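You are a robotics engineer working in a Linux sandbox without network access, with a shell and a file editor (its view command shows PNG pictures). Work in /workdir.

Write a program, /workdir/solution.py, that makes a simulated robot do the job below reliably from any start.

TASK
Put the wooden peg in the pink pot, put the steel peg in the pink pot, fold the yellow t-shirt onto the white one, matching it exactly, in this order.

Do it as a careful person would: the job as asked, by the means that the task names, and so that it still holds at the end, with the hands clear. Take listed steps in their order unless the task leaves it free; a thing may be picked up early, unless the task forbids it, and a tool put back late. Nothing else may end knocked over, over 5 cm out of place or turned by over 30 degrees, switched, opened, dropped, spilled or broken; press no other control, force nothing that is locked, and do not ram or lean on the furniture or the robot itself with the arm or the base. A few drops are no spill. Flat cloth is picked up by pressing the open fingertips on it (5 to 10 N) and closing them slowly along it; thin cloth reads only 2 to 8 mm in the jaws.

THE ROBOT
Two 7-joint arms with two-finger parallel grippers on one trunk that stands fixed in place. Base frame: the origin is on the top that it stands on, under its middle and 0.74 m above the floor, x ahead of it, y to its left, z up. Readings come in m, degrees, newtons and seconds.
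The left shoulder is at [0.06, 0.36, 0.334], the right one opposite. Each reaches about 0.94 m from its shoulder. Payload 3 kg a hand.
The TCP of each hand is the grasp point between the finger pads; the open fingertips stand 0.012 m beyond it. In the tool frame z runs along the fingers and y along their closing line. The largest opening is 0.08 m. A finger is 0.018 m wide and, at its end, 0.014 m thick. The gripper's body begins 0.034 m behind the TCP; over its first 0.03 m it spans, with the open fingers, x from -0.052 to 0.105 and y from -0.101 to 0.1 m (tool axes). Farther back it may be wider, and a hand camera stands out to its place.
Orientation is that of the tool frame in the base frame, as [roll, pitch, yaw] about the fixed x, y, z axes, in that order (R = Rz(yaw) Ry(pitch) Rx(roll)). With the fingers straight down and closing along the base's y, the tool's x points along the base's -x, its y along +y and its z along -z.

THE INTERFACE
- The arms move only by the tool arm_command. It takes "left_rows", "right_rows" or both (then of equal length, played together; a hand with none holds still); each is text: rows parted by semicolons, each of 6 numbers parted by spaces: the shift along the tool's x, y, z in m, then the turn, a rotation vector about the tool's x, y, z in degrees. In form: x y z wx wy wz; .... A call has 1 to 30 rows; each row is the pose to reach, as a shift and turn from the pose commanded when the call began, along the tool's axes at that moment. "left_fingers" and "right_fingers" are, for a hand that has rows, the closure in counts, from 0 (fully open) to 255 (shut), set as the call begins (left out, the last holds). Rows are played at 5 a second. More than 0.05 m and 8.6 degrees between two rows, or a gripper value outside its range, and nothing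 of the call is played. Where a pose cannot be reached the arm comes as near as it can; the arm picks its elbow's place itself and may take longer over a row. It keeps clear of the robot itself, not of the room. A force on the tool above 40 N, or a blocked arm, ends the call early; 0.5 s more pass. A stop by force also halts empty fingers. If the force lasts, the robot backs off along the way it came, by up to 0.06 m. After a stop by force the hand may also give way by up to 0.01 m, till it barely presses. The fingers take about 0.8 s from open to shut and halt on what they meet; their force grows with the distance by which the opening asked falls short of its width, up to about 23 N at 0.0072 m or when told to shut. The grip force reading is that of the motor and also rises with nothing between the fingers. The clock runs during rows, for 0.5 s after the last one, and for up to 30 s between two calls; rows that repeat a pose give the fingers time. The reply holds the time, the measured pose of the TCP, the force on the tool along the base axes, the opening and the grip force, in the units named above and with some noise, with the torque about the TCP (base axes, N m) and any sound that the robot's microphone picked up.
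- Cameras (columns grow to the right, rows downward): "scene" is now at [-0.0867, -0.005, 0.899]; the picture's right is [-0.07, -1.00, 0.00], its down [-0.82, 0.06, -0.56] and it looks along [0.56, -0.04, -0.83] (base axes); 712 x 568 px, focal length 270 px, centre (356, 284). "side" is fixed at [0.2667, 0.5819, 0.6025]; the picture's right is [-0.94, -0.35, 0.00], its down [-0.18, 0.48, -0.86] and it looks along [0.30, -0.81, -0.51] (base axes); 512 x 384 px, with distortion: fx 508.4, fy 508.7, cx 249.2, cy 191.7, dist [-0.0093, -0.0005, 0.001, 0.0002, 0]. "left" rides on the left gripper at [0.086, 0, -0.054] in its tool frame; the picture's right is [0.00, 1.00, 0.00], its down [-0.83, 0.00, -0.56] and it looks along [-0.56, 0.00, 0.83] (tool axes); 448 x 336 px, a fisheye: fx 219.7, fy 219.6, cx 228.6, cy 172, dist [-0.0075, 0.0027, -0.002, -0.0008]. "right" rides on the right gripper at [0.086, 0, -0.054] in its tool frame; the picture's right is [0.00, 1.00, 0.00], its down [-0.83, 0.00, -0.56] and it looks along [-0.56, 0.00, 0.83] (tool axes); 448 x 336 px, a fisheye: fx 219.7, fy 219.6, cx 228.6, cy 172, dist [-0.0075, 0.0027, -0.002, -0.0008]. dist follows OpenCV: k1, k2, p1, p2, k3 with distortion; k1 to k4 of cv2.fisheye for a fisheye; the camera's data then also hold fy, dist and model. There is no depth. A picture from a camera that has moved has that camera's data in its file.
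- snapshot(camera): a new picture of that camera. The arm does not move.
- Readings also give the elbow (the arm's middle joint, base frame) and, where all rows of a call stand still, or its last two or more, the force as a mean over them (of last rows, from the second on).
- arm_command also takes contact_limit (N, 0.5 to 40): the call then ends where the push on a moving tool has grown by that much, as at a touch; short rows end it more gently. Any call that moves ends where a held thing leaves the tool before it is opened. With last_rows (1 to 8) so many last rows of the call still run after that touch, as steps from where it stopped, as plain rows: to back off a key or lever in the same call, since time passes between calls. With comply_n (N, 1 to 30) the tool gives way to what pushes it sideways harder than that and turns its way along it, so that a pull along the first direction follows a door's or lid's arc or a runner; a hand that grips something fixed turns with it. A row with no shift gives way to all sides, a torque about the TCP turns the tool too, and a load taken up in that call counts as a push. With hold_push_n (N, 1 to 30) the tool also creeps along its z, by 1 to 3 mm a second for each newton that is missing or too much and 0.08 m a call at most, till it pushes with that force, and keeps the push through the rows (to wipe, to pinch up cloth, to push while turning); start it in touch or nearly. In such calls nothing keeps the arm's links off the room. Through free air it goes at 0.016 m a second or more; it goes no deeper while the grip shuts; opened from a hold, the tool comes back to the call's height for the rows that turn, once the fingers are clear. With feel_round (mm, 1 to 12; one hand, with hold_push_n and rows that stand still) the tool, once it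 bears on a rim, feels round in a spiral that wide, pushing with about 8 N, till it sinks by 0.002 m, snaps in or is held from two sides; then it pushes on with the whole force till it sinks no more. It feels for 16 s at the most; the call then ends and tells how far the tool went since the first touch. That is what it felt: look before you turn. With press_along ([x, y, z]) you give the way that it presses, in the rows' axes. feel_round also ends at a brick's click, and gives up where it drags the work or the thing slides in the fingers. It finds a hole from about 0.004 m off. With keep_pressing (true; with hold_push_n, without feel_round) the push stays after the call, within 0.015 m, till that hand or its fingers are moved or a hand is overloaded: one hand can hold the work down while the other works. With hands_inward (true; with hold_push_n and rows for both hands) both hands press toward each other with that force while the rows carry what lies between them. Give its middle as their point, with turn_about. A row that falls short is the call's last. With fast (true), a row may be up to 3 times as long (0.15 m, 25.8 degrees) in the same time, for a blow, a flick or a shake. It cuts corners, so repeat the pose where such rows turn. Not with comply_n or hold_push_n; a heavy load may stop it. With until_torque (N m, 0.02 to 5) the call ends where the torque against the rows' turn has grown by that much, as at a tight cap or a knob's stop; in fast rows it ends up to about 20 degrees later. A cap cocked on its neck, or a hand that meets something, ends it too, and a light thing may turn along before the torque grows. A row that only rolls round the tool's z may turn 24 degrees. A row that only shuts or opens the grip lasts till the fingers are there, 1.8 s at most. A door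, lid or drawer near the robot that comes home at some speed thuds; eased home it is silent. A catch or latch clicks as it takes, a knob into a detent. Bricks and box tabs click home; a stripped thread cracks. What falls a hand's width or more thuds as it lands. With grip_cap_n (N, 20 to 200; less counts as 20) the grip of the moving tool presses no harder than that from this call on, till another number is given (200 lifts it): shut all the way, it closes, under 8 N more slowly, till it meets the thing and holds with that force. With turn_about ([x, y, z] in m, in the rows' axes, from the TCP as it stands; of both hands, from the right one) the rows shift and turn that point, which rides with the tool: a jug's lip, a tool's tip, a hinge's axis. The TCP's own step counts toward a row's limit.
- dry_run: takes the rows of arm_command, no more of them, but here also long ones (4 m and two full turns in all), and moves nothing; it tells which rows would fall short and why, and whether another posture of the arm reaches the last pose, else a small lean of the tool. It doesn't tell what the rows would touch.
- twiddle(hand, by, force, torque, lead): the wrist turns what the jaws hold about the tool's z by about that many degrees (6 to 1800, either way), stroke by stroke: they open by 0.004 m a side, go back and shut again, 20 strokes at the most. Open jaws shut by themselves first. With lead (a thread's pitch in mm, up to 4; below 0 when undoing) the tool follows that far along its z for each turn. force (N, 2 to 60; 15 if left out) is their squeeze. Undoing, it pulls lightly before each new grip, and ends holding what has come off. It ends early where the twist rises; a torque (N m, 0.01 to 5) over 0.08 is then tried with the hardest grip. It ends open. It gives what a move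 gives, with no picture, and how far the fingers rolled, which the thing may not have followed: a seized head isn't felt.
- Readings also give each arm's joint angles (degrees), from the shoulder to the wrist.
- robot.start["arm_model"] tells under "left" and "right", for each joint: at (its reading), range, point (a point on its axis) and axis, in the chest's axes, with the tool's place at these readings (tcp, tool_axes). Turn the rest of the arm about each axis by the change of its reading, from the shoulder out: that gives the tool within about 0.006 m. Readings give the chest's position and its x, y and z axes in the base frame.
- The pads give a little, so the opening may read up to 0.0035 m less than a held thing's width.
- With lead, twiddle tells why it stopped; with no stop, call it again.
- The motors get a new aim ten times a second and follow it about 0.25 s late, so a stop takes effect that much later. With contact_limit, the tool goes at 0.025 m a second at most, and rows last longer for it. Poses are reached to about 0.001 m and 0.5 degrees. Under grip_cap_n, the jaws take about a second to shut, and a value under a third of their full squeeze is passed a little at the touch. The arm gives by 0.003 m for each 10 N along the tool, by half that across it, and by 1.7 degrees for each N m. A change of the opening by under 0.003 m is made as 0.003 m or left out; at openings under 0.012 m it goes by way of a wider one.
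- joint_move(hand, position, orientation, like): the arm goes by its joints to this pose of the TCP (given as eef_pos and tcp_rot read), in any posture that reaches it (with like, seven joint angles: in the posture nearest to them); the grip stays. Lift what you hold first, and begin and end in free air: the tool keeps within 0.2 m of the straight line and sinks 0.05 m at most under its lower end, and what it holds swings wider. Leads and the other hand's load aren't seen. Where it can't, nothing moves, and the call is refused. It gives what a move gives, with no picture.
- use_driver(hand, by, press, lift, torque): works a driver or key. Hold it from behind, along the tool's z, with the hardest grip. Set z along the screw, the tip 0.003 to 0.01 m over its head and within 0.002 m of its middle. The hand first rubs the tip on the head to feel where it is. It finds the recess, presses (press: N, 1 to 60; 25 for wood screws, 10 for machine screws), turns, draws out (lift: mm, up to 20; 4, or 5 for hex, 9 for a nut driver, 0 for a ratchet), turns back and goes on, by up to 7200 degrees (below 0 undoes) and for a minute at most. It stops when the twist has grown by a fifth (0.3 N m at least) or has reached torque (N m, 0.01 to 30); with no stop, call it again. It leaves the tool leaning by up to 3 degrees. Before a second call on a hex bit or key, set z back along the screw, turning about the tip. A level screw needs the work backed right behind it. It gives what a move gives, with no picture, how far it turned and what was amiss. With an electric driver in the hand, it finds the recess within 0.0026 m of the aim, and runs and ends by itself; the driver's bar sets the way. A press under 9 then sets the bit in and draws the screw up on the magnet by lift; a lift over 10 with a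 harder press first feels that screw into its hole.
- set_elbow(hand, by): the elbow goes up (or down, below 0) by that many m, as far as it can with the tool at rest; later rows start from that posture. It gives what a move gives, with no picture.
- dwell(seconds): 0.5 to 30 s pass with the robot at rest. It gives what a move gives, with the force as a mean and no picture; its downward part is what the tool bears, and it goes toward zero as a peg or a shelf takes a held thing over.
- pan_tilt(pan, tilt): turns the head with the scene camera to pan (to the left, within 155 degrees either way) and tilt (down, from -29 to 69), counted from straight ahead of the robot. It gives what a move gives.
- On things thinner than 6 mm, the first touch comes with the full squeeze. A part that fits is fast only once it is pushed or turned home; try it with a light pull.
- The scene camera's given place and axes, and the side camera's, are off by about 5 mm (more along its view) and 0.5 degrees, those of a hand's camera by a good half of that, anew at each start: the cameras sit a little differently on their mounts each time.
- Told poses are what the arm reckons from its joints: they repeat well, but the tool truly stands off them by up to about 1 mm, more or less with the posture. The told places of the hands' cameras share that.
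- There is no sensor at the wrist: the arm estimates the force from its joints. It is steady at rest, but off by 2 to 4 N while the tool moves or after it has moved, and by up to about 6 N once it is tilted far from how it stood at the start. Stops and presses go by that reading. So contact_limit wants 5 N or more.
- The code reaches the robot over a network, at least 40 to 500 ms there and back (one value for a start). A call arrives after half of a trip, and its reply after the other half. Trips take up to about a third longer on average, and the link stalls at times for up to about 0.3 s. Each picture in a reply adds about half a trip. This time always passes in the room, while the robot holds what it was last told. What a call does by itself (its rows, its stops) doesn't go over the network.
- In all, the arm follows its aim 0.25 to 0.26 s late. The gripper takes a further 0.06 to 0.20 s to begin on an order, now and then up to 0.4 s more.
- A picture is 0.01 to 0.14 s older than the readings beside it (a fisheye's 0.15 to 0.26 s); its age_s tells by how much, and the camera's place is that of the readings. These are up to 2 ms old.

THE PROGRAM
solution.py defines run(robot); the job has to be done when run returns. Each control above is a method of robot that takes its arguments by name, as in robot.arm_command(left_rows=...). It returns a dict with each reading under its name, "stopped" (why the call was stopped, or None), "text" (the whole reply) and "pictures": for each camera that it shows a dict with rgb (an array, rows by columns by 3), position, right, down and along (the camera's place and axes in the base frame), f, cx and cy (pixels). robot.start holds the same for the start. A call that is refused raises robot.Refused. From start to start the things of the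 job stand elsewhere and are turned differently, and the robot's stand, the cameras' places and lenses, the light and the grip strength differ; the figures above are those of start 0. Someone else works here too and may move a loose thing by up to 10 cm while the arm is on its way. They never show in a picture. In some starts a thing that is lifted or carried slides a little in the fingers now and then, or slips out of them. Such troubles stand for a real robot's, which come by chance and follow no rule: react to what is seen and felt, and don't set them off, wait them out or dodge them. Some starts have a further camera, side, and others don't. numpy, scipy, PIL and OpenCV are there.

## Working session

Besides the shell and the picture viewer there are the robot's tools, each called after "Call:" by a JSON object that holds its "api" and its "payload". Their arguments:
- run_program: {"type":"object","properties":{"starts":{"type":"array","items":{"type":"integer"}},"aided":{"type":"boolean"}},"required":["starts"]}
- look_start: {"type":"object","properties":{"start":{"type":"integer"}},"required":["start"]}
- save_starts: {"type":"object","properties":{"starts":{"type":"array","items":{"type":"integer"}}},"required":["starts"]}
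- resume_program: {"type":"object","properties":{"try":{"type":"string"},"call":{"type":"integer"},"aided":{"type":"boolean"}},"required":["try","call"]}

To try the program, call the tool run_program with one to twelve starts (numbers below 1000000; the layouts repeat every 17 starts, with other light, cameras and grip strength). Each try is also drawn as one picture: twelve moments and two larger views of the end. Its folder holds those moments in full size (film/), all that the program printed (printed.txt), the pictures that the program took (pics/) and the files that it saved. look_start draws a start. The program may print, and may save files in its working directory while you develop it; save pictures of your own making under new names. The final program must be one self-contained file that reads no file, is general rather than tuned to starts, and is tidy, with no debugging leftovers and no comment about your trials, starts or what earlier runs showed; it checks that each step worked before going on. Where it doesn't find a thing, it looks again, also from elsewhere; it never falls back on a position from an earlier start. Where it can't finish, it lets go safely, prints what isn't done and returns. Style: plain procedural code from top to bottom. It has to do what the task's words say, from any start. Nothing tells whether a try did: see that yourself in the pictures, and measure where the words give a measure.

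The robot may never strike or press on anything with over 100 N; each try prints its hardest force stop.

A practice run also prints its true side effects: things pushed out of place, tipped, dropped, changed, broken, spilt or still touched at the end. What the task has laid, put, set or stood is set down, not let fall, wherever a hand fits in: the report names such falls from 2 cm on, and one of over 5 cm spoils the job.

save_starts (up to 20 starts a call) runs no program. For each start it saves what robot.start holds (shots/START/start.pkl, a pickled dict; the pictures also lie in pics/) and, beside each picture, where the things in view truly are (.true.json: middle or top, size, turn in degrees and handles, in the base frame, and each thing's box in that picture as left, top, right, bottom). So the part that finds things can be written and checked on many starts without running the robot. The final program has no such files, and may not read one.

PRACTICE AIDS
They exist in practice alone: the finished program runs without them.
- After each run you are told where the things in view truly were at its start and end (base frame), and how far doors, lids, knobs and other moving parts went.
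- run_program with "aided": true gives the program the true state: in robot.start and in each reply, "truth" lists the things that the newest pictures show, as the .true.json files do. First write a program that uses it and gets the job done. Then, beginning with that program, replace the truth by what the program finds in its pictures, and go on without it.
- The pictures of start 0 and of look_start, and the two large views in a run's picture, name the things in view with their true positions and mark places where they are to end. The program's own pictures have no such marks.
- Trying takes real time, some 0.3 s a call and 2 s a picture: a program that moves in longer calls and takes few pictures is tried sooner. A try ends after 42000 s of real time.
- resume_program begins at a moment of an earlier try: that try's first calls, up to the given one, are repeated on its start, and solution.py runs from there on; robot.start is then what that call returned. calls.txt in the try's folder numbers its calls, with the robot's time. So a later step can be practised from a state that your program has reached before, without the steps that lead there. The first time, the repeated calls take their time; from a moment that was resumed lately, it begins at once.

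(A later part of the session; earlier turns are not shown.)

View /workdir/v/m.png

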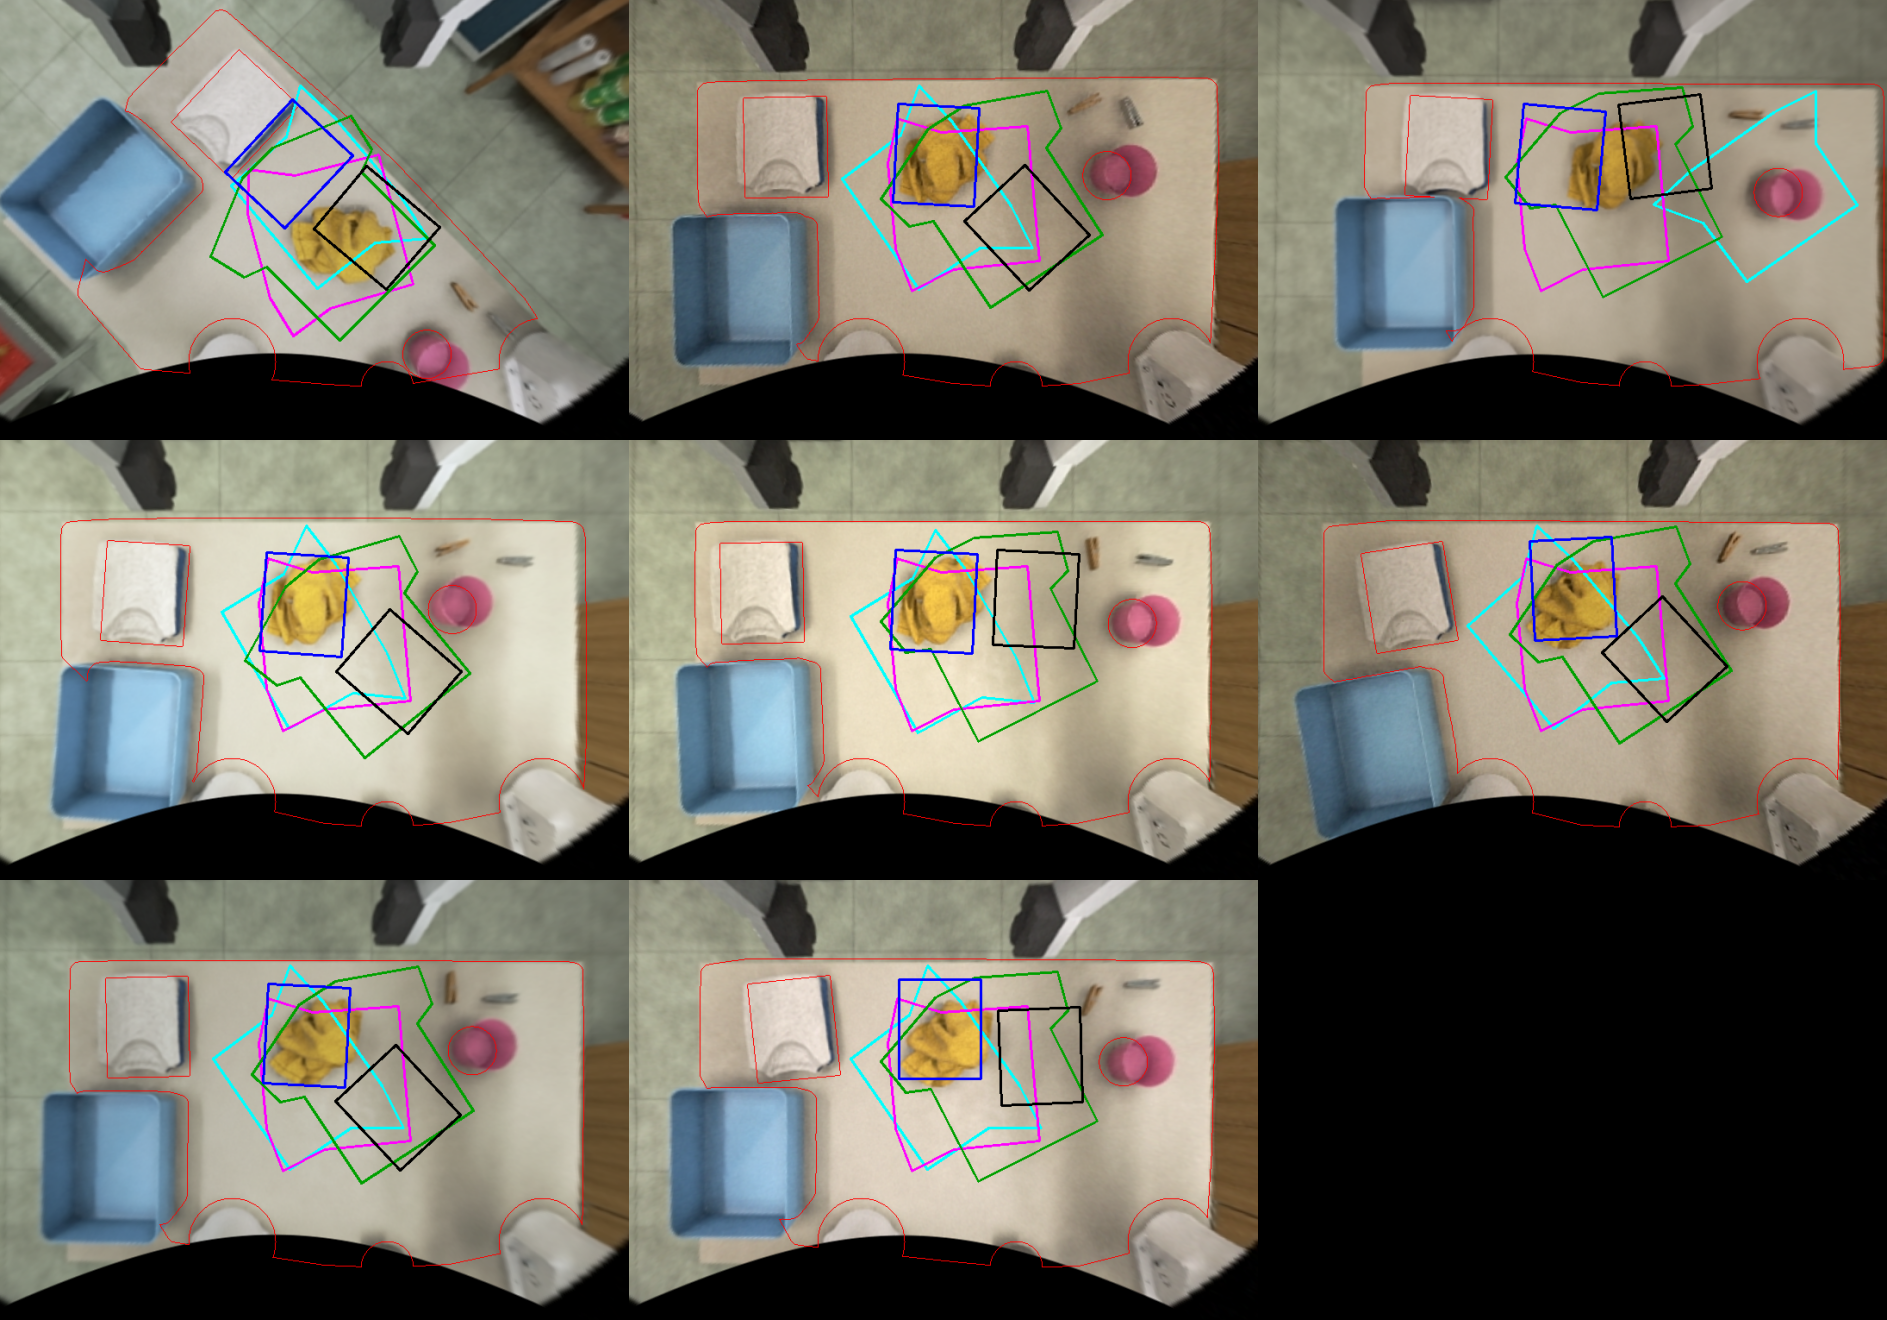

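```bash
cd /workdir && ls -la dev && wc -l dev/a_base.py dev/b_see.py dev/c_plan.py dev/d_pegs.py dev/e_shirt.py dev/z_debug.py && cat dev/build.py && cat dev/a_base.py
```

```text
total 228
drwxr-xr-x 2 agent agent  4096 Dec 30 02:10 .
drwxr-xr-x 8 agent agent  4096 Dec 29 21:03 ..
-rw-r--r-- 1 agent agent  9453 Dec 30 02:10 a_base.py
-rw-r--r-- 1 agent agent  8069 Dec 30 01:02 act.py
-rw-r--r-- 1 agent agent 11388 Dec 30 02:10 b_see.py
-rw-r--r-- 1 agent agent  5287 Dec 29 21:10 base.py
-rw-r--r-- 1 agent agent   666 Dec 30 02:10 build.py
-rw-r--r-- 1 agent agent  5753 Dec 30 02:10 c_plan.py
-rw-r--r-- 1 agent agent  1484 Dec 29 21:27 cam.py
-rw-r--r-- 1 agent agent  4146 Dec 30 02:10 d_pegs.py
-rw-r--r-- 1 agent agent   717 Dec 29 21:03 e1.py
-rw-r--r-- 1 agent agent  3054 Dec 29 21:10 e2.py
-rw-r--r-- 1 agent agent  2393 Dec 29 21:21 e3.py
-rw-r--r-- 1 agent agent  8702 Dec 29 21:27 e4.py
-rw-r--r-- 1 agent agent  8554 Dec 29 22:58 e5.py
-rw-r--r-- 1 agent agent  5822 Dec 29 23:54 e6.py
-rw-r--r-- 1 agent agent  7311 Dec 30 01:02 e7.py
-rw-r--r-- 1 agent agent  3955 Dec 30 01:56 e8.py
-rw-r--r-- 1 agent agent 18855 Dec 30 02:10 e_shirt.py
-rw-r--r-- 1 agent agent  2515 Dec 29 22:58 fake.py
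-rw-r--r-- 1 agent agent  1436 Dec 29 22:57 fake2.py
-rwxr-xr-x 1 agent agent   111 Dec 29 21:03 mk.sh
-rw-r--r-- 1 agent agent   766 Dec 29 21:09 mont.py
-rw-r--r-- 1 agent agent  5042 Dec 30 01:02 mot.py
-rw-r--r-- 1 agent agent  3626 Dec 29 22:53 see.py
-rw-r--r-- 1 agent agent  6045 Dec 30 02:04 see2.py
-rw-r--r-- 1 agent agent   725 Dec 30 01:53 seq.py
-rw-r--r-- 1 agent agent   291 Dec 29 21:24 t1.py
-rw-r--r-- 1 agent agent   659 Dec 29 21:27 t2.py
-rw-r--r-- 1 agent agent  1331 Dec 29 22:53 t3.py
-rw-r--r-- 1 agent agent   844 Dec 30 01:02 t4.py
-rw-r--r-- 1 agent agent   927 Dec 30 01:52 t5.py
-rw-r--r-- 1 agent agent   789 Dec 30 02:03 t6.py
-rw-r--r-- 1 agent agent  2073 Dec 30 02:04 t7.py
-rw-r--r-- 1 agent agent  1875 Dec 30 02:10 t8.py
-rw-r--r-- 1 agent agent  1272 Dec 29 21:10 top.py
-rw-r--r-- 1 agent agent  1304 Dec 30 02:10 z_debug.py
  241 dev/a_base.py
  216 dev/b_see.py
  114 dev/c_plan.py
   89 dev/d_pegs.py
  374 dev/e_shirt.py
   41 dev/z_debug.py
 1075 total
"""build.py 'VARIANTS dict' -> solution.py with logging;  build.py final -> without."""
import sys,re,ast
src="".join(open('/workdir/dev/'+f).read() for f in ('a_base.py','b_see.py','c_plan.py','d_pegs.py','e_shirt.py'))
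if sys.argv[1]=='final':
    src="".join(l for l in src.splitlines(True) if not re.match(r'\s*(say|tell)\(',l) and '# DEBUG' not in l)
    src=re.sub(r'\bP\("\w+", ([^()]+)\)',r'\1',src)
    src=src.replace('keep(camera, S["robot"].snapshot(camera=camera))','S["robot"].snapshot(camera=camera)')
else:
    src+=open('/workdir/dev/z_debug.py').read()+"\n\nVARIANTS = "+sys.argv[1]+"\n"
ast.parse(src); open('/workdir/solution.py','w').write(src)
"""Puts two pegs in a pot, then folds a t-shirt and lays it on a pile of folded ones.

A hand's pose is [x, y, z, yaw, pitch, roll] in the base frame: fingers down, closing along yaw + 90,
the fingertips leaning toward yaw by pitch and to its left by roll. Lengths are in m, angles in degrees.
"""
import cv2
import numpy as np
from scipy import ndimage
from scipy.spatial.transform import Rotation

HANDS = ("left", "right")
SIDE = {"left": 1, "right": -1}
SHOULDER = {"left": np.array([0.06, 0.36]), "right": np.array([0.06, -0.36])}
MAST = np.zeros(2)
CAMERA = np.array([0.086, 0, -0.054])
WRIST = 0.21
TIP = 0.012

POT_RADIUS, POT_TOP = 0.055, 0.051
PEG_HEIGHT = 0.016
PILE_SIZE, PILE_TOP = np.array([0.229, 0.189]), 0.042
SHIRT_LENGTH, SHIRT_WIDTH, SLEEVE_SPAN = 0.425, 0.312, 0.452
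HEM_GRIP = 0.141
PACKET_GRIP = 0.068

CELL = 0.002
GRID = np.stack(np.meshgrid(np.arange(-0.2, 1.0, CELL), np.arange(-0.9, 1.0, CELL), indexing="ij"), -1)

S = {}


# ---------------------------------------------------------------- geometry

def unit(angle):
    return np.array([np.cos(np.radians(angle)), np.sin(np.radians(angle))])


def heading(vector):
    return np.degrees(np.arctan2(vector[1], vector[0]))


def wrap(angle, period=360.0):
    return (angle + period / 2) % period - period / 2


def distance(a, b):
    return np.linalg.norm(np.asarray(a)[..., :2] - np.asarray(b)[..., :2], axis=-1)


def local(points, origin, angle):
    """Points as (along, to the left of) a heading."""
    return (points - origin) @ np.array([unit(angle), unit(angle + 90)]).T


def placed(points, origin, angle):
    return origin + np.asarray(points, float) @ np.array([unit(angle), unit(angle + 90)])


def mirrored(points):
    return [(s, side * t) for s, t in points for side in (1, -1)]


def span(points, axis, at, half=0.006):
    """Least and greatest of one coordinate, among the points whose other one is nearest to a value."""
    off = np.abs(points[:, 1 - axis] - at)
    values = points[off < off.min() + half, axis]
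    return np.array([values.min(), values.max()])


def box_of(points, angle, search):
    """The tightest rectangle near a heading: middle, heading, [length, width]."""
    boxes = [(a, *np.percentile(local(points, 0, a), [1.5, 98.5], axis=0)) for a in angle + np.arange(-search, search + 1.0)]
    angle, low, high = min(boxes, key=lambda box: np.prod(box[2] - box[1]))
    return placed((low + high) / 2, 0, angle), angle, (high - low) / 0.97


def axes(pose):
    return Rotation.from_euler("ZYX", [pose[3], -pose[4], pose[5]], degrees=True).as_matrix() @ np.diag([-1.0, 1.0, -1.0])


def lean(yaw, toward, angle):
    """Pitch and roll that lean the fingertips toward a heading."""
    return angle * unit(toward - yaw)


def eased(hand, pose):
    """The pose, leaned so that the wrist is neither too near its shoulder nor too far from it."""
    pose = np.array(pose, float)
    wrist = distance(pose[:3] - WRIST * axes(pose)[:, 2], SHOULDER[hand])
    excess = wrist - np.clip(wrist, 0.345, 0.76 - max(0, pose[2] - 0.15) ** 2)
    pose[4:] += lean(pose[3], heading(pose[:2] - SHOULDER[hand]), np.degrees(np.arcsin(np.clip(excess / WRIST, -0.45, 0.6))))
    return pose


def wound(hand, yaw, place):
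    """The yaw plus the whole turns that bring the last joint nearest to the middle of its range."""
    middle = heading(place[:2] - SHOULDER[hand]) - SIDE[hand] * 45
    return middle + wrap(yaw - middle)


def twist_cost(hand, yaw, place):
    """By how much the last joint would pass the safe part of its range."""
    return max(0, abs(yaw - heading(place[:2] - SHOULDER[hand]) + SIDE[hand] * 45) - 143)


def pair(middle, across, half, z, tilt=0):
    """Both hands side by side, cameras outward; across is the heading from the right hand to the left."""
    yaws = {"left": across - 180, "right": across}
    return {h: eased(h, [*(middle + SIDE[h] * half * unit(across)), z, yaws[h], *lean(yaws[h], across - 90, tilt)]) for h in HANDS}


def camera_pose(hand, place, height, yaw):
    """The pose in which the hand's camera looks down from over a place."""
    pose = np.array([*place, height, wound(hand, yaw, place), -21, 0])
    pose[:3] -= axes(pose) @ CAMERA
    return eased(hand, pose)


# ---------------------------------------------------------------- moving

def measured(hand):
    reply = S["reply"]
    turn = Rotation.from_euler("xyz", reply[hand + "_tcp_rot"], degrees=True).as_matrix() @ np.diag([-1.0, 1.0, -1.0])
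    yaw, pitch, roll = Rotation.from_matrix(turn).as_euler("ZYX", degrees=True)
    place = np.array(reply[hand + "_eef_pos"], float)
    near = heading(place[:2] - SHOULDER[hand]) + SIDE[hand] * reply[hand + "_joint angles"][6]
    return np.array([*place, near + wrap(yaw - near), -pitch, roll])


def jaws(hand):
    return S["reply"][hand + "_gripper_width"]


def note(reply):
    """Keeps the reply; a hand that stopped or fell short goes on from where it is."""
    S["reply"] = reply
    for hand in HANDS:
        now = measured(hand)
        off = np.abs(now - S["aim"][hand])
        slack = 3 if now[2] < 0.09 else 1
        if reply.get("stopped") and hand in S["moving"] or off[:3].max() > 0.004 * slack or off[3:].max() > 1.8 * slack:
            say("   resync", hand, (now - S["aim"][hand]).round(3), reply.get("stopped"), remarks(reply))
            S["aim"][hand] = now


def between(hand, a, b, part, swing):
    """The pose part of the way from a to b; with swing, on an arc about the shoulder."""
    pose = a + (b - a) * part
    if swing:
        first, last = heading(a[:2] - SHOULDER[hand]), heading(b[:2] - SHOULDER[hand])
        radius = distance(a, SHOULDER[hand]) * (1 - part) + distance(b, SHOULDER[hand]) * part
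        pose[:2] = SHOULDER[hand] + unit(first + part * wrap(last - first)) * radius
    return pose


def rows_to(legs, speed=0.22, after=None, swing=False):
    """Rows of poses, five a second, through the legs; rows and legs are lists of {hand: pose}."""
    rows = list(after or [])
    for leg in legs:
        start = rows[-1] if rows else S["aim"]
        at = lambda part: {h: between(h, start[h], np.array(leg[h], float), part, swing) for h in leg}
        steps = 10 * np.diff([list(at(part).values()) for part in np.linspace(0, 1, 11)], axis=0)
        seconds = max(0.2, np.linalg.norm(steps[..., :3], axis=-1).max() / speed, np.linalg.norm(steps[..., 3:], axis=-1).max() / 38)
        count = int(np.ceil(seconds * 5 - 1e-6))
        rows += [at(k / count) for k in range(1, count + 1)]
    return rows


def rows_in_place(hands, count, shift=None):
    """Rows that give the jaws time, with a small shift in the first two."""
    return [{h: S["aim"][h] + [*(shift[h] * min(1, k / 2) if shift else np.zeros(3)), 0, 0, 0] + [0, 0, 0.0003 * (1 - k % 2), 0, 0, 0] for h in hands}
            for k in range(1, count + 1)]


def play(rows, opening=None, **options):
    """Plays rows in as few calls as may be. False if the robot stopped them."""
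    S["moving"] = list(rows[0])
    while rows:
        count = min(30, len(rows))
        while count > 1 and any(abs(row[h][3] - S["aim"][h][3]) > 165 for row in rows[:count] for h in row):
            count -= 1
        arguments = dict(options)
        for hand in rows[0]:
            origin, back = S["aim"][hand], axes(S["aim"][hand]).T
            steps = [(*back @ (row[hand] - origin)[:3], *Rotation.from_matrix(back @ axes(row[hand])).as_rotvec(degrees=True)) for row in rows[:count]]
            arguments[hand + "_rows"] = "; ".join("%.5f %.5f %.5f %.3f %.3f %.3f" % step for step in steps)
            if opening is not None:
                arguments[hand + "_fingers"] = int(round(255 * (1 - opening / 0.08)))
        reply = S["robot"].arm_command(**arguments)
        end = rows[count - 1]
        S["aim"].update(end)
        note(reply)
        if reply["stopped"]:
            return False
        rows = rows[count:]
        if rows and any(S["aim"][h] is not end[h] for h in end):
            rows = rows_to(rows[:1]) + rows[1:]
    return True


def move(legs, opening=None, speed=0.22, **options):
    return play(rows_to(legs, speed), opening, **options)


def shifted(hands, shift, up):
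    return {h: S["aim"][h] + [*shift, up, 0, 0, 0] for h in hands}


def arrived(goals):
    return all(np.linalg.norm(measured(h)[:3] - pose[:3]) < 0.01 for h, pose in goals.items())


def travel(goals, opening=None):
    """Through free air; arms that are in each other's way go one after the other."""
    goals = {h: np.array(pose, float) for h, pose in goals.items()}
    play(rows_to([goals], swing=True), opening)
    for hand in ("right", "left", "right", "left"):
        if hand in goals and not arrived({hand: goals[hand]}):
            play(rows_to([{hand: goals[hand]}], swing=True), opening)
    return arrived(goals)


def parked(hand):
    place = SHOULDER[hand] + 0.42 * unit(-SIDE[hand] * 5)
    return np.array([*place, 0.3, S["aim"][hand][3], 0, 0])


def other(hand):
    return HANDS[1 - HANDS.index(hand)]


def snap(camera):
    return keep(camera, S["robot"].snapshot(camera=camera))["pictures"][camera]


def look(hand, place, height, yaw):
    """A picture from over a place, with the other arm out of the way."""
    if distance(S["aim"]["left"], S["aim"]["right"]) < 0.2:
        travel({other(hand): parked(other(hand))})
    travel({hand: camera_pose(hand, place, height, yaw), other(hand): parked(other(hand))}, 0.08)
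    return snap(hand)
```

```bash
cd /workdir && cat dev/b_see.py
```

```text
# ---------------------------------------------------------------- seeing

def project(cam, points):
    """Pixels of points in the base frame."""
    x, y, z = ((np.asarray(points, float) - cam["position"]) @ np.asarray(cam[axis]) for axis in ("right", "down", "along"))
    if cam.get("model") == "fisheye":
        radius = np.hypot(x, y) + 1e-12
        angle = np.arctan2(radius, z)
        scale = np.where(angle < 1.3, angle * np.polyval([*cam["dist"][::-1], 1], angle ** 2) / radius, 1e3)
    else:
        scale = 1 / np.maximum(z, 1e-6)
    return np.stack([cam["cx"] + cam["f"] * x * scale, cam["cy"] + cam.get("fy", cam["f"]) * y * scale], -1)


def top_view(cam, z):
    """A hand's picture laid on the grid at height z, and where it shows that plane past the hand's own fingers."""
    u, v = cv2.split(project(cam, np.dstack([GRID, np.full(GRID.shape[:2], z)])).astype(np.float32))
    right, down = np.abs(u - cam["cx"]) / cam["f"], (v - cam["cy"]) / cam["f"]
    clear = (v > 1) & (np.hypot(right, down) < 0.98) & (down < np.where(right < 0.26, 0.5, 0.24))
    return cv2.remap(cam["rgb"].astype(np.float32), u, v, cv2.INTER_LINEAR), clear


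def cells(points):
    """Grid indices of points."""
    index = np.clip(np.round((points - GRID[0, 0]) / CELL).astype(int), 0, np.array(GRID.shape[:2]) - 1)
    return index[..., 0], index[..., 1]


def within(middle, radius):
    return distance(GRID, middle) < radius


def hull_mask(points):
    mask = np.zeros(GRID.shape[:2], np.uint8)
    cv2.fillConvexPoly(mask, cv2.convexHull(np.stack(cells(points)[::-1], -1).astype(np.int32)), 1)
    return mask > 0


def morph(image, operation, radius):
    size = 2 * int(round(radius / CELL)) + 1
    kernel = cv2.getStructuringElement(cv2.MORPH_ELLIPSE, (size, size))
    return cv2.morphologyEx(image.astype(np.float32), operation, kernel).astype(image.dtype)


def blobs(mask, least):
    """The connected parts of a mask that have at least that area, largest first."""
    _, labels, stats, _ = cv2.connectedComponentsWithStats(mask.astype(np.uint8))
    return [labels == i for i in 1 + np.argsort(-stats[1:, 4]) if stats[i, 4] * CELL ** 2 >= least]


def coloured(image, *names):
    """Where an image has one of the named colours."""
    ranges = {"yellow": (28, 68, 0.46), "teal": (150, 215, 0.2), "blue": (180, 240, 0.16), "pink": (305, 355, 0.22)}
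    hue, saturation, value = cv2.split(cv2.cvtColor(image.astype(np.float32) / 255, cv2.COLOR_RGB2HSV))
    return np.any([(hue > low) & (hue < high) & (saturation > least) & (value > 0.11) for low, high, least in map(ranges.get, names)], axis=0)


def tints(view, blur):
    """Lightness, greenness and blueness as logarithms, so that the light and the colour cast only add a constant."""
    red, green, blue = cv2.split(np.log(cv2.GaussianBlur(view, (0, 0), blur) + 4))
    return (red + green + blue) / 3, green - 0.75 * red - 0.25 * blue, blue - red


def feet_mask():
    return within(SHOULDER["left"], 0.1) | within(SHOULDER["right"], 0.1) | within(MAST, 0.06)


def pile_mask(middle, angle):
    return hull_mask(placed(mirrored([PILE_SIZE / 2, -PILE_SIZE / 2]), middle, angle))


def find_shirt(cam, z=0.005):
    view, clear = top_view(cam, z)
    yellow = morph(coloured(view, "yellow") & S["near"], cv2.MORPH_OPEN, 0.002)
    for cloth in blobs(yellow, 0.008)[:1]:
        whole = ndimage.binary_fill_holes(morph(cloth, cv2.MORPH_CLOSE, 0.004))
        if (whole & clear).sum() > 0.9 * whole.sum():
            return {"mask": whole, "points": GRID[whole], "middle": GRID[whole].mean(0), "area": whole.sum() * CELL ** 2,
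                    "print": morph(whole & coloured(view, "teal"), cv2.MORPH_OPEN, 0.002).sum() * CELL ** 2}


def find_table(cams, shirt):
    """The surface that the robot stands on and that has the colour found around the shirt."""
    ring = morph(shirt["mask"], cv2.MORPH_DILATE, 0.07) & ~morph(shirt["mask"], cv2.MORPH_DILATE, 0.03)
    top = shirt["mask"].copy()
    for cam in cams:
        view, clear = top_view(cam, 0.0)
        if (ring & clear).sum() > 500:
            light, green, blue = (tint - np.median(tint[ring & clear]) for tint in tints(view, 2.5))
            top |= clear & (np.abs(green) < 0.028) & (np.abs(blue) < 0.16) & (light > -0.7)
    return hull_mask(np.vstack([GRID[blobs(morph(top, cv2.MORPH_OPEN, 0.024), 0)[0]], MAST, *SHOULDER.values()]))


def find_tubs(cam):
    """Large blue things that stand on the table."""
    view, clear = top_view(cam, 0.07)
    parts = blobs(morph(coloured(view, "blue") & clear, cv2.MORPH_OPEN, 0.02), 0.01)
    return [part for part in parts if S["table"][part].mean() > 0.2]


def find_pot(cam):
    """The middle of the pot's rim, and how much of its bottom is covered."""
    view, clear = top_view(cam, POT_TOP)
    for part in blobs(morph(coloured(view, "pink") & S["near"], cv2.MORPH_OPEN, 0.004), 0.003):
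        middle, radius = cv2.minEnclosingCircle(GRID[part].astype(np.float32))
        if 0.9 < radius / POT_RADIUS < 1.4 and hull_mask(GRID[part]).sum() * CELL ** 2 > 0.75 * np.pi * POT_RADIUS ** 2:
            middle = middle + unit(heading(np.subtract(middle, cam["position"][:2]))) * max(0, radius - POT_RADIUS)
            return {"middle": middle, "covered": (within(middle, 0.04) & ~coloured(view, "pink")).sum() * CELL ** 2}


def find_peg(cam, kind):
    """A small, slim thing on the bare table: wooden if it is browner than the table, else steel."""
    view, clear = top_view(cam, PEG_HEIGHT / 2)
    light, _, blue = tints(view, 1.0)
    large = blobs(morph(coloured(view, "pink", "blue", "yellow"), cv2.MORPH_CLOSE, 0.004), 0.0025)
    pile = morph(pile_mask(S["pile"]["middle"], S["pile"]["angle"]), cv2.MORPH_DILATE, 0.04)
    bare = morph(S["table"] & clear & ~np.any([feet_mask(), pile, *large], axis=0), cv2.MORPH_ERODE, 0.006)
    if not bare.any():
        return None
    relief = sum(weight * np.maximum(morph(tint, cv2.MORPH_TOPHAT, 0.016), morph(tint, cv2.MORPH_BLACKHAT, 0.016))
                 for tint, weight in ((light, 1.0), (blue, 1.2)))
    pegs = []
    for part in blobs(morph((relief > 1.5 * np.median(relief[bare]) + 0.09) & bare, cv2.MORPH_CLOSE, 0.004), 0.0004):
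        angle = heading(np.linalg.eigh(np.cov(GRID[part].T))[1][:, 1])
        low, high = np.percentile(local(GRID[part], 0, angle), [1, 99], axis=0)
        length, width = high - low
        around = morph(part, cv2.MORPH_DILATE, 0.012) & ~part
        brown = blue[part].mean() - np.median(blue[around]) < -0.1
        if 0.052 < length < 0.095 and width < 0.038 and brown == (kind == "wooden") and bare[around].mean() > 0.7:
            pegs.append({"middle": placed((low + high) / 2, 0, angle), "angle": angle, "score": relief[part].mean() - 8 * abs(length - 0.074)})
    return max(pegs, key=lambda peg: peg["score"], default=None)


def find_pile(cam):
    """The white shirt, a little bluer than the table: its middle and the heading away from its collar."""
    view, clear = top_view(cam, PILE_TOP - 0.008)
    light, _, blue = tints(view, 1.5)
    plain = S["table"] & clear & ~feet_mask() & ~morph(coloured(view, "pink", "blue", "yellow"), cv2.MORPH_DILATE, 0.002)
    if plain.sum() < 10000:
        return None
    blue = np.clip(blue - np.percentile(blue[plain], 35), -0.03, 0.12) * plain
    contrast = 1.5 * cv2.blur(blue, (80, 80)) - cv2.blur(blue, (170, 170)) / (cv2.blur(plain.astype(np.float32), (170, 170)) + 0.05)
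    middle = GRID[np.unravel_index(np.argmax(np.where(plain, contrast, -1)), plain.shape)]
    inner, outer = np.median(blue[within(middle, 0.07) & plain]), np.median(blue[within(middle, 0.22) & ~within(middle, 0.14) & plain])
    for white in blobs(morph(plain & within(middle, 0.19) & (blue > (inner + outer) / 2), cv2.MORPH_OPEN, 0.008), 0.025)[:1]:
        middle, angle, size = box_of(GRID[hull_mask(GRID[white])], 0, 45)
        angle += 90 * (size[0] < size[1])
        along, across = cv2.split(local(GRID, middle, angle))
        rough = np.hypot(*np.gradient(light))
        back, front = (rough[(np.abs(along - s) < 0.03) & (np.abs(across) < 0.05)].mean() for s in (-0.065, 0.065))
        if inner - outer > 0.025 and np.abs(np.sort(size)[::-1] - PILE_SIZE).max() < 0.035:
            return {"middle": middle, "angle": wrap(angle + 180 * (front > back))}


def find_hem(shirt):
    """The end of the outline that is square and as wide as the body: its corners and the heading into the shirt."""
    ends = []
    for angle in np.arange(0, 360, 2.0):
        points = local(shirt["points"][::3], 0, angle)
        start = np.percentile(points[:, 0], 0.5)
        end = points[points[:, 0] < start + 0.14]
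        low, high = np.percentile(end[:, 1], [0.5, 99.5])
        fill = 3 * len(end) * CELL ** 2 / (0.142 * (high - low + 0.004))
        ends.append((fill - 2 * max(0, abs(high - low - SHIRT_WIDTH) - 0.015), angle, start))
    score, angle, start = max(ends)
    points = local(shirt["points"], 0, angle)
    points = points[points[:, 0] < start + 0.06]
    corners = [points[np.argsort(points[:, 0] - side * points[:, 1])[:6]].mean(0) + [-0.003, side * 0.003] for side in (1, -1)]
    return {"score": score, "angle": wrap(angle), "corners": placed(corners, 0, angle)}


def body_frame(shirt, hem):
    """The middle of the hem, the heading from there to the collar, and the shirt's length."""
    middle = hem["corners"].mean(0)
    points = local(shirt["points"], middle, hem["angle"])
    length = np.percentile(points[:, 0], 99.9)
    body = [(s, span(points, 1, s).mean()) for s in np.arange(0.04, 0.2, 0.02)]
    neck = (length, np.percentile(points[points[:, 0] > length - 0.022, 1], [2, 98]).mean())
    slope, offset = np.polyfit(*np.transpose(body + [neck] * 4), 1)
    return placed([0, offset], middle, hem["angle"]), hem["angle"] + np.degrees(np.arctan(slope)), length


def search(find, hand, place, height, yaw=-90):
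    """Looks for a thing from over a place and, failing that, from higher up and from around it."""
    for shift, up, turn in (((0, 0), 0, 0), ((0, 0), 0.2, 90), ((-0.05, 0.15), 0.25, 90), ((-0.05, -0.15), 0.25, 90), ((-0.15, 0), 0.3, 0)):
        thing = find(look(hand, np.add(place, shift), min(height + up, 0.6), wrap(yaw + turn, 181)))
        if thing is not None:
            return thing
        say("   not found from", shift, up, turn)


def need(thing, trouble):
    """Passes a thing or a success on, or else ends the job with that trouble."""
    if not thing:
        raise RuntimeError(trouble)
    return thing


def survey():
    """Finds the shirt, the table, what stands on it and the pile."""
    S["near"] = within(np.array([0.3, 0]), 0.65)
    for x, y in ((0.43, 0.26), (0.33, 0.2), (0.5, 0.33)):
        travel({h: camera_pose(h, np.array([x, SIDE[h] * y]), 0.55, 0) for h in HANDS}, 0.08)
        cams = [snap(h) for h in HANDS]
        seen = lambda find: next((thing for thing in map(find, cams) if thing), None)
        S["shirt"] = seen(find_shirt)
        if S["shirt"]:
            S["table"] = find_table(cams, S["shirt"])
            S["pile"] = seen(find_pile)
            if S["pile"]:
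                S["near"] = morph(S["table"], cv2.MORPH_DILATE, 0.03)
                S["tubs"] = seen(find_tubs) or []
                return sorted(cams, key=lambda cam: -distance(cam["position"], S["pile"]["middle"]))
    raise RuntimeError("the yellow shirt or the pile was not found")
```

```bash
cd /workdir && cat dev/c_plan.py dev/d_pegs.py dev/z_debug.py
```

```text
# ---------------------------------------------------------------- choosing places

def room_around(masks):
    """For each cell, the distance to the nearest of the masks; below zero inside them."""
    taken = np.any(masks, axis=0)
    return (ndimage.distance_transform_edt(~taken) - ndimage.distance_transform_edt(taken)) * CELL


def map_room(*more):
    """Where hands can go low, and where cloth can lie."""
    tall = [feet_mask(), within(S["pot"]["middle"], POT_RADIUS), *S["tubs"]]
    S["hand room"] = room_around(tall)
    S["cloth room"] = room_around([~S["table"], *tall, *more])


def reach_cost(hand, places, z=0.0):
    radius = distance(places, SHOULDER[hand])
    nearest = 0.345 if z < 0.1 else 0.27
    return 0.02 * (radius - 0.55) ** 2 + 2 * np.maximum(0, nearest - radius) ** 2 + 6 * np.maximum(0, radius - 0.76) ** 2


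def bump_cost(places, closing, camera):
    """How far a low hand's body and camera would come too near to standing things."""
    parts = [unit(closing) * k for k in (-0.075, -0.035, 0.035, 0.075)] + [camera * 0.08]
    return sum(4 * np.maximum(0, 0.05 - S["hand room"][cells(places + part)]) ** 2 for part in parts)


def grip_cost(places, closing, z):
    """Of two hands at their places: reach, standing things, and the arms' crossing."""
    apart = np.reshape(places["left"] - places["right"], (-1, 2))[0]
    outward = unit(closing + 90) * np.sign(unit(closing + 90) @ apart)
    cost = 0.1 * max(0, 0.3 * np.linalg.norm(apart) - apart[1]) ** 2
    for hand in HANDS:
        cost = cost + reach_cost(hand, places[hand], z) + (z < 0.1) * bump_cost(places[hand], closing, SIDE[hand] * outward)
    return cost


def place_cost(origins, angle, outline, grips):
    """Of cloth with that outline and of the grips on it: (left hand's point, right hand's, closing heading, height, may swap)."""
    at = lambda point: origins + placed(point, 0, angle)
    cost = sum(10 * np.maximum(0, 0.015 - S["cloth room"][cells(at(point))]) ** 2 for point in outline)
    for a, b, closing, z, either in grips:
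        ways = [(a, b), (b, a)] if either else [(a, b)]
        cost = cost + np.min([grip_cost({"left": at(left), "right": at(right)}, angle + closing, z) for left, right in ways], axis=0)
    return cost


def best_place(angles, outline, grips, extra=lambda origins, angle: 0):
    """The origin and heading on the table that cost least."""
    origins = GRID[::5, ::5][S["table"][::5, ::5]]
    costs = np.array([place_cost(origins, angle, outline, grips) + extra(origins, angle) for angle in angles])
    i, j = np.unravel_index(costs.argmin(), costs.shape)
    say("   place", origins[j].round(3), angles[i], "cost %.4f" % costs.min())
    return origins[j], float(angles[i])


def side_by_side(s, half, z):
    return (s, half), (s, -half), 0, z, False


def spreading_place():
    """Where the hands end when they lay the shirt down by its sleeves, and the way they go."""
    outline = mirrored([(0.035, 0), (0.035, 0.12), (0.02, 0.23), (-0.08, 0.17), (-0.17, 0.16), (-0.26, 0.16), (-0.34, 0.14), (-0.26, 0)])
    half = SLEEVE_SPAN / 2 - 0.022
    return best_place(np.arange(-60, 61, 5), outline, [side_by_side(0, half, 0), side_by_side(-0.34, half, 0.4), side_by_side(-0.23, HEM_GRIP, 0)])


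def turning_place():
    """Where the hem can be laid so that each hand reaches both of its corners."""
    outline = mirrored([(0, 0), (0, 0.16), (0.1, 0.16), (0.2, 0.16), (0.28, 0.2), (0.34, 0.18), (0.35, 0.08)])
    grips = [side_by_side(0, HEM_GRIP, 0), side_by_side(0, -HEM_GRIP, 0), side_by_side(0.3, -HEM_GRIP, 0.4)]
    return best_place(np.arange(70, 111, 5), outline, grips)


def folding_place():
    """Where the flat shirt can lie with all grips of its folds in reach."""
    outline = mirrored([(0, 0), (0, 0.156), (0.08, 0.156), (0.16, 0.156), (0.26, 0.21), (0.35, 0.225), (0.39, 0.14), (SHIRT_LENGTH, 0.05)])
    grips = [side_by_side(0, HEM_GRIP, 0), side_by_side(0.42, HEM_GRIP, 0.48), side_by_side(0, PACKET_GRIP, 0), side_by_side(0.39, PACKET_GRIP, 0)]
    grips += [((0.016, side * 0.156), (0.36, side * 0.21), 90, 0, True) for side in (1, -1)]
    return best_place(np.arange(-60, 71, 3), outline, grips)


def stacking_place(pile, side):
    """Where the pile, pushed from one side, is in the reach of both hands."""
    outline = mirrored([(s, 0.08) for s in (-0.1, 0, 0.1)])
    grips = [side_by_side(0.1, PACKET_GRIP, 0.12), side_by_side(-0.13, PACKET_GRIP, 0.3)]
    lengths = np.arange(0.04, 0.42, 0.01)[:, None]
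    options = []
    for turn in np.arange(-18, 19, 2):
        angle = pile["angle"] + turn
        way = unit(angle - 90 * side) * lengths
        cost = place_cost(pile["middle"] + way, angle, outline, grips) + 0.008 * lengths[:, 0] + 3e-6 * turn ** 2
        cost += sum(place_cost(pile["middle"] + way * part, angle, outline, []) for part in (0.25, 0.5, 0.75))
        options.append((cost.min(), tuple(pile["middle"] + way[cost.argmin()]), angle))
    say("   stack", min(options))
    return {"middle": np.array(min(options)[1]), "angle": min(options)[2]}


def resting_place(fold, angle):
    """Where the folded shirt can wait, not far from where its fold lies."""
    outline = mirrored([(s, t) for s in (0, 0.08, 0.16, 0.23) for t in (0, 0.105)])
    extra = lambda origins, a: 0.02 * distance(origins, fold) ** 2 + 1e-6 * (a - angle) ** 2
    return best_place(angle + np.arange(-30, 31, 5), outline, [side_by_side(0, PACKET_GRIP, 0)], extra)


def assign(a, b, closing):
    """Which hand takes which of two points."""
    return min({"left": a, "right": b}, {"left": b, "right": a}, key=lambda places: grip_cost(places, closing, 0))


def best_hand(*places):
    return min(HANDS, key=lambda hand: sum(reach_cost(hand, place) for place in places))


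# ---------------------------------------------------------------- the pegs

def free_yaw(hand, place, yaws):
    """Of some yaws, the one that keeps the hand clear of standing things and turns it least."""
    cost = lambda yaw: bump_cost(place, yaw + 90, -unit(yaw)) + 1e-3 * twist_cost(hand, yaw, place) + 2e-6 * abs(yaw - S["aim"][hand][3])
    return min((wound(hand, yaw, place) for yaw in yaws), key=cost)


def grasp_peg(hand, kind, peg):
    """Takes the peg across its middle and lifts it. Gives the height of the grip, or None."""
    map_room()
    for _ in range(4):
        yaw = free_yaw(hand, peg["middle"], [peg["angle"], peg["angle"] + 180])
        at = lambda z: {hand: [*peg["middle"], z, yaw, 0, 0]}
        travel(at(0.1), 0.08)
        seen = find_peg(snap(hand), kind)
        say("   hover", kind, peg, seen, truth(kind))
        if seen is None:
            return None
        steady = distance(seen["middle"], peg["middle"]) < 0.012 and abs(wrap(seen["angle"] - yaw, 180)) < 20
        peg = S[kind] = seen
        if steady:
            break
    yaw += wrap(peg["angle"] - yaw, 180)
    height = 0.0145 if bump_cost(peg["middle"], yaw + 90, -unit(yaw)) == 0 else 0.02
    if move([at(0.042)], 0.05, 0.12) and move([at(height)], contact_limit=8):
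        play(rows_in_place([hand], 5), 0)
    tell("peg shut")
    held = 0.008 < jaws(hand) < 0.028
    move([shifted([hand], (0, 0), 0.066)], None if held else 0.05, 0.12)
    return height if held and jaws(hand) > 0.008 else None


def set_in_pot(hand, height, below):
    """Carries the held peg over the pot and sets it down inside, across the one below. True if it got there."""
    first = S["aim"][hand][3] if below is None else below + 90
    S["hand room"] = room_around([feet_mask(), *S["tubs"]])
    pot = S["pot"]
    for _ in range(4):
        yaw = free_yaw(hand, pot["middle"], first + np.arange(0, 360, 15 if bump_cost(pot["middle"], first + 90, -unit(first)) else 180))
        at = lambda z: {hand: [*pot["middle"], z, yaw, 0, 0]}
        move([at(height + 0.066)], speed=0.15)
        if jaws(hand) < 0.008:
            return False
        seen = find_pot(snap(hand))
        say("   over", pot, seen, truth("pink"))
        if seen is None:
            move([at(0.24)])
            seen = need(find_pot(snap(hand)), "the pot was lost from sight")
        steady = distance(seen["middle"], pot["middle"]) < 0.012
        pot = S["pot"] = seen
        if steady:
            break
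    move([at(height + 0.06)], speed=0.1)
    move([at(height + 0.005 + (0 if below is None else PEG_HEIGHT - 0.002))], contact_limit=6)
    tell("peg down")
    inside = jaws(hand) > 0.008 and measured(hand)[2] < height + 0.032
    if inside or jaws(hand) < 0.008:
        play(rows_in_place([hand], 4), 0.032)
    move([at(0.1)], speed=0.12)
    return inside


def put_peg(kind, cams, below):
    """Puts a peg in the pot and sees it lie there. Gives the heading along which it lies."""
    find = lambda cam: find_peg(cam, kind)
    place = next((peg for peg in map(find, cams) if peg), S["pot"])["middle"]
    hand = best_hand(place, S["pot"]["middle"])
    covered, lifted = S["covered"], False
    for _ in range(6):
        if jaws(hand) > 0.028 or jaws(hand) < 0.008:
            peg = search(find, hand, place, 0.3, wrap(S["aim"][hand][3]))
            if peg is None and not lifted:
                break
            height = peg and grasp_peg(hand, kind, peg)
            place = S.get(kind, S["pot"])["middle"]
            lifted = lifted or bool(height)
        set_down = height and set_in_pot(hand, height, below)
        if 0.008 < jaws(hand) < 0.028:
            continue
        yaw = S["aim"][hand][3]
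        S["pot"] = need(search(find_pot, hand, S["pot"]["middle"], 0.3, yaw), "the pot was not found")
        say("   in pot?", kind, set_down, S["pot"], covered, truth(kind))
        if lifted and S["pot"]["covered"] > (0.0003 if set_down else covered + 0.0002) and (set_down or peg is None):
            S["covered"] = S["pot"]["covered"]
            return yaw
    raise RuntimeError("the %s peg was not found or could not be taken" % kind)


import os, time, pickle
T0 = time.time()
try:
    KEY = int(os.getcwd().split("start")[-1])
except ValueError:
    KEY = -1


def P(name, default):
    return VARIANTS.get(KEY, {}).get(name, VARIANTS.get("all", {}).get(name, default))


def say(*a):
    with open("log.txt", "a") as f:
        print(*a, file=f)


def tell(tag=""):
    r = S["reply"]
    say("[%s] t=%.1f real=%.0f" % (tag, r["time_s"], time.time() - T0),
        *["| %s %s F%s w%.4f" % (h[0], " ".join("%.3f" % v if i < 3 else "%.0f" % v for i, v in enumerate(measured(h))), r[h + "_wrist_force"], r[h + "_gripper_width"]) for h in HANDS])


def remarks(reply):
    return [x[:300] for x in reply["text"].split("\n") if not x.startswith(("left_", "right_", "time_s", "chest", "head", "truth"))][:3]


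def keep(camera, reply):
    S["snap"] = reply
    S["n"] = S.get("n", 0) + 1
    pickle.dump(dict(cam=reply["pictures"][camera], truth=reply.get("truth"), tag=camera, aim=dict(S["aim"]), t=reply["time_s"]), open("shot%03d_%s.pkl" % (S["n"], camera), "wb"))
    say("   shot %d %s" % (S["n"], camera))
    return reply


def truth(name):
    for t in S.get("snap", {}).get("truth", None) or []:
        if t["name"].startswith(name):
            return {k: v for k, v in t.items() if k not in ("box", "size", "foot_top_z", "name")}
```

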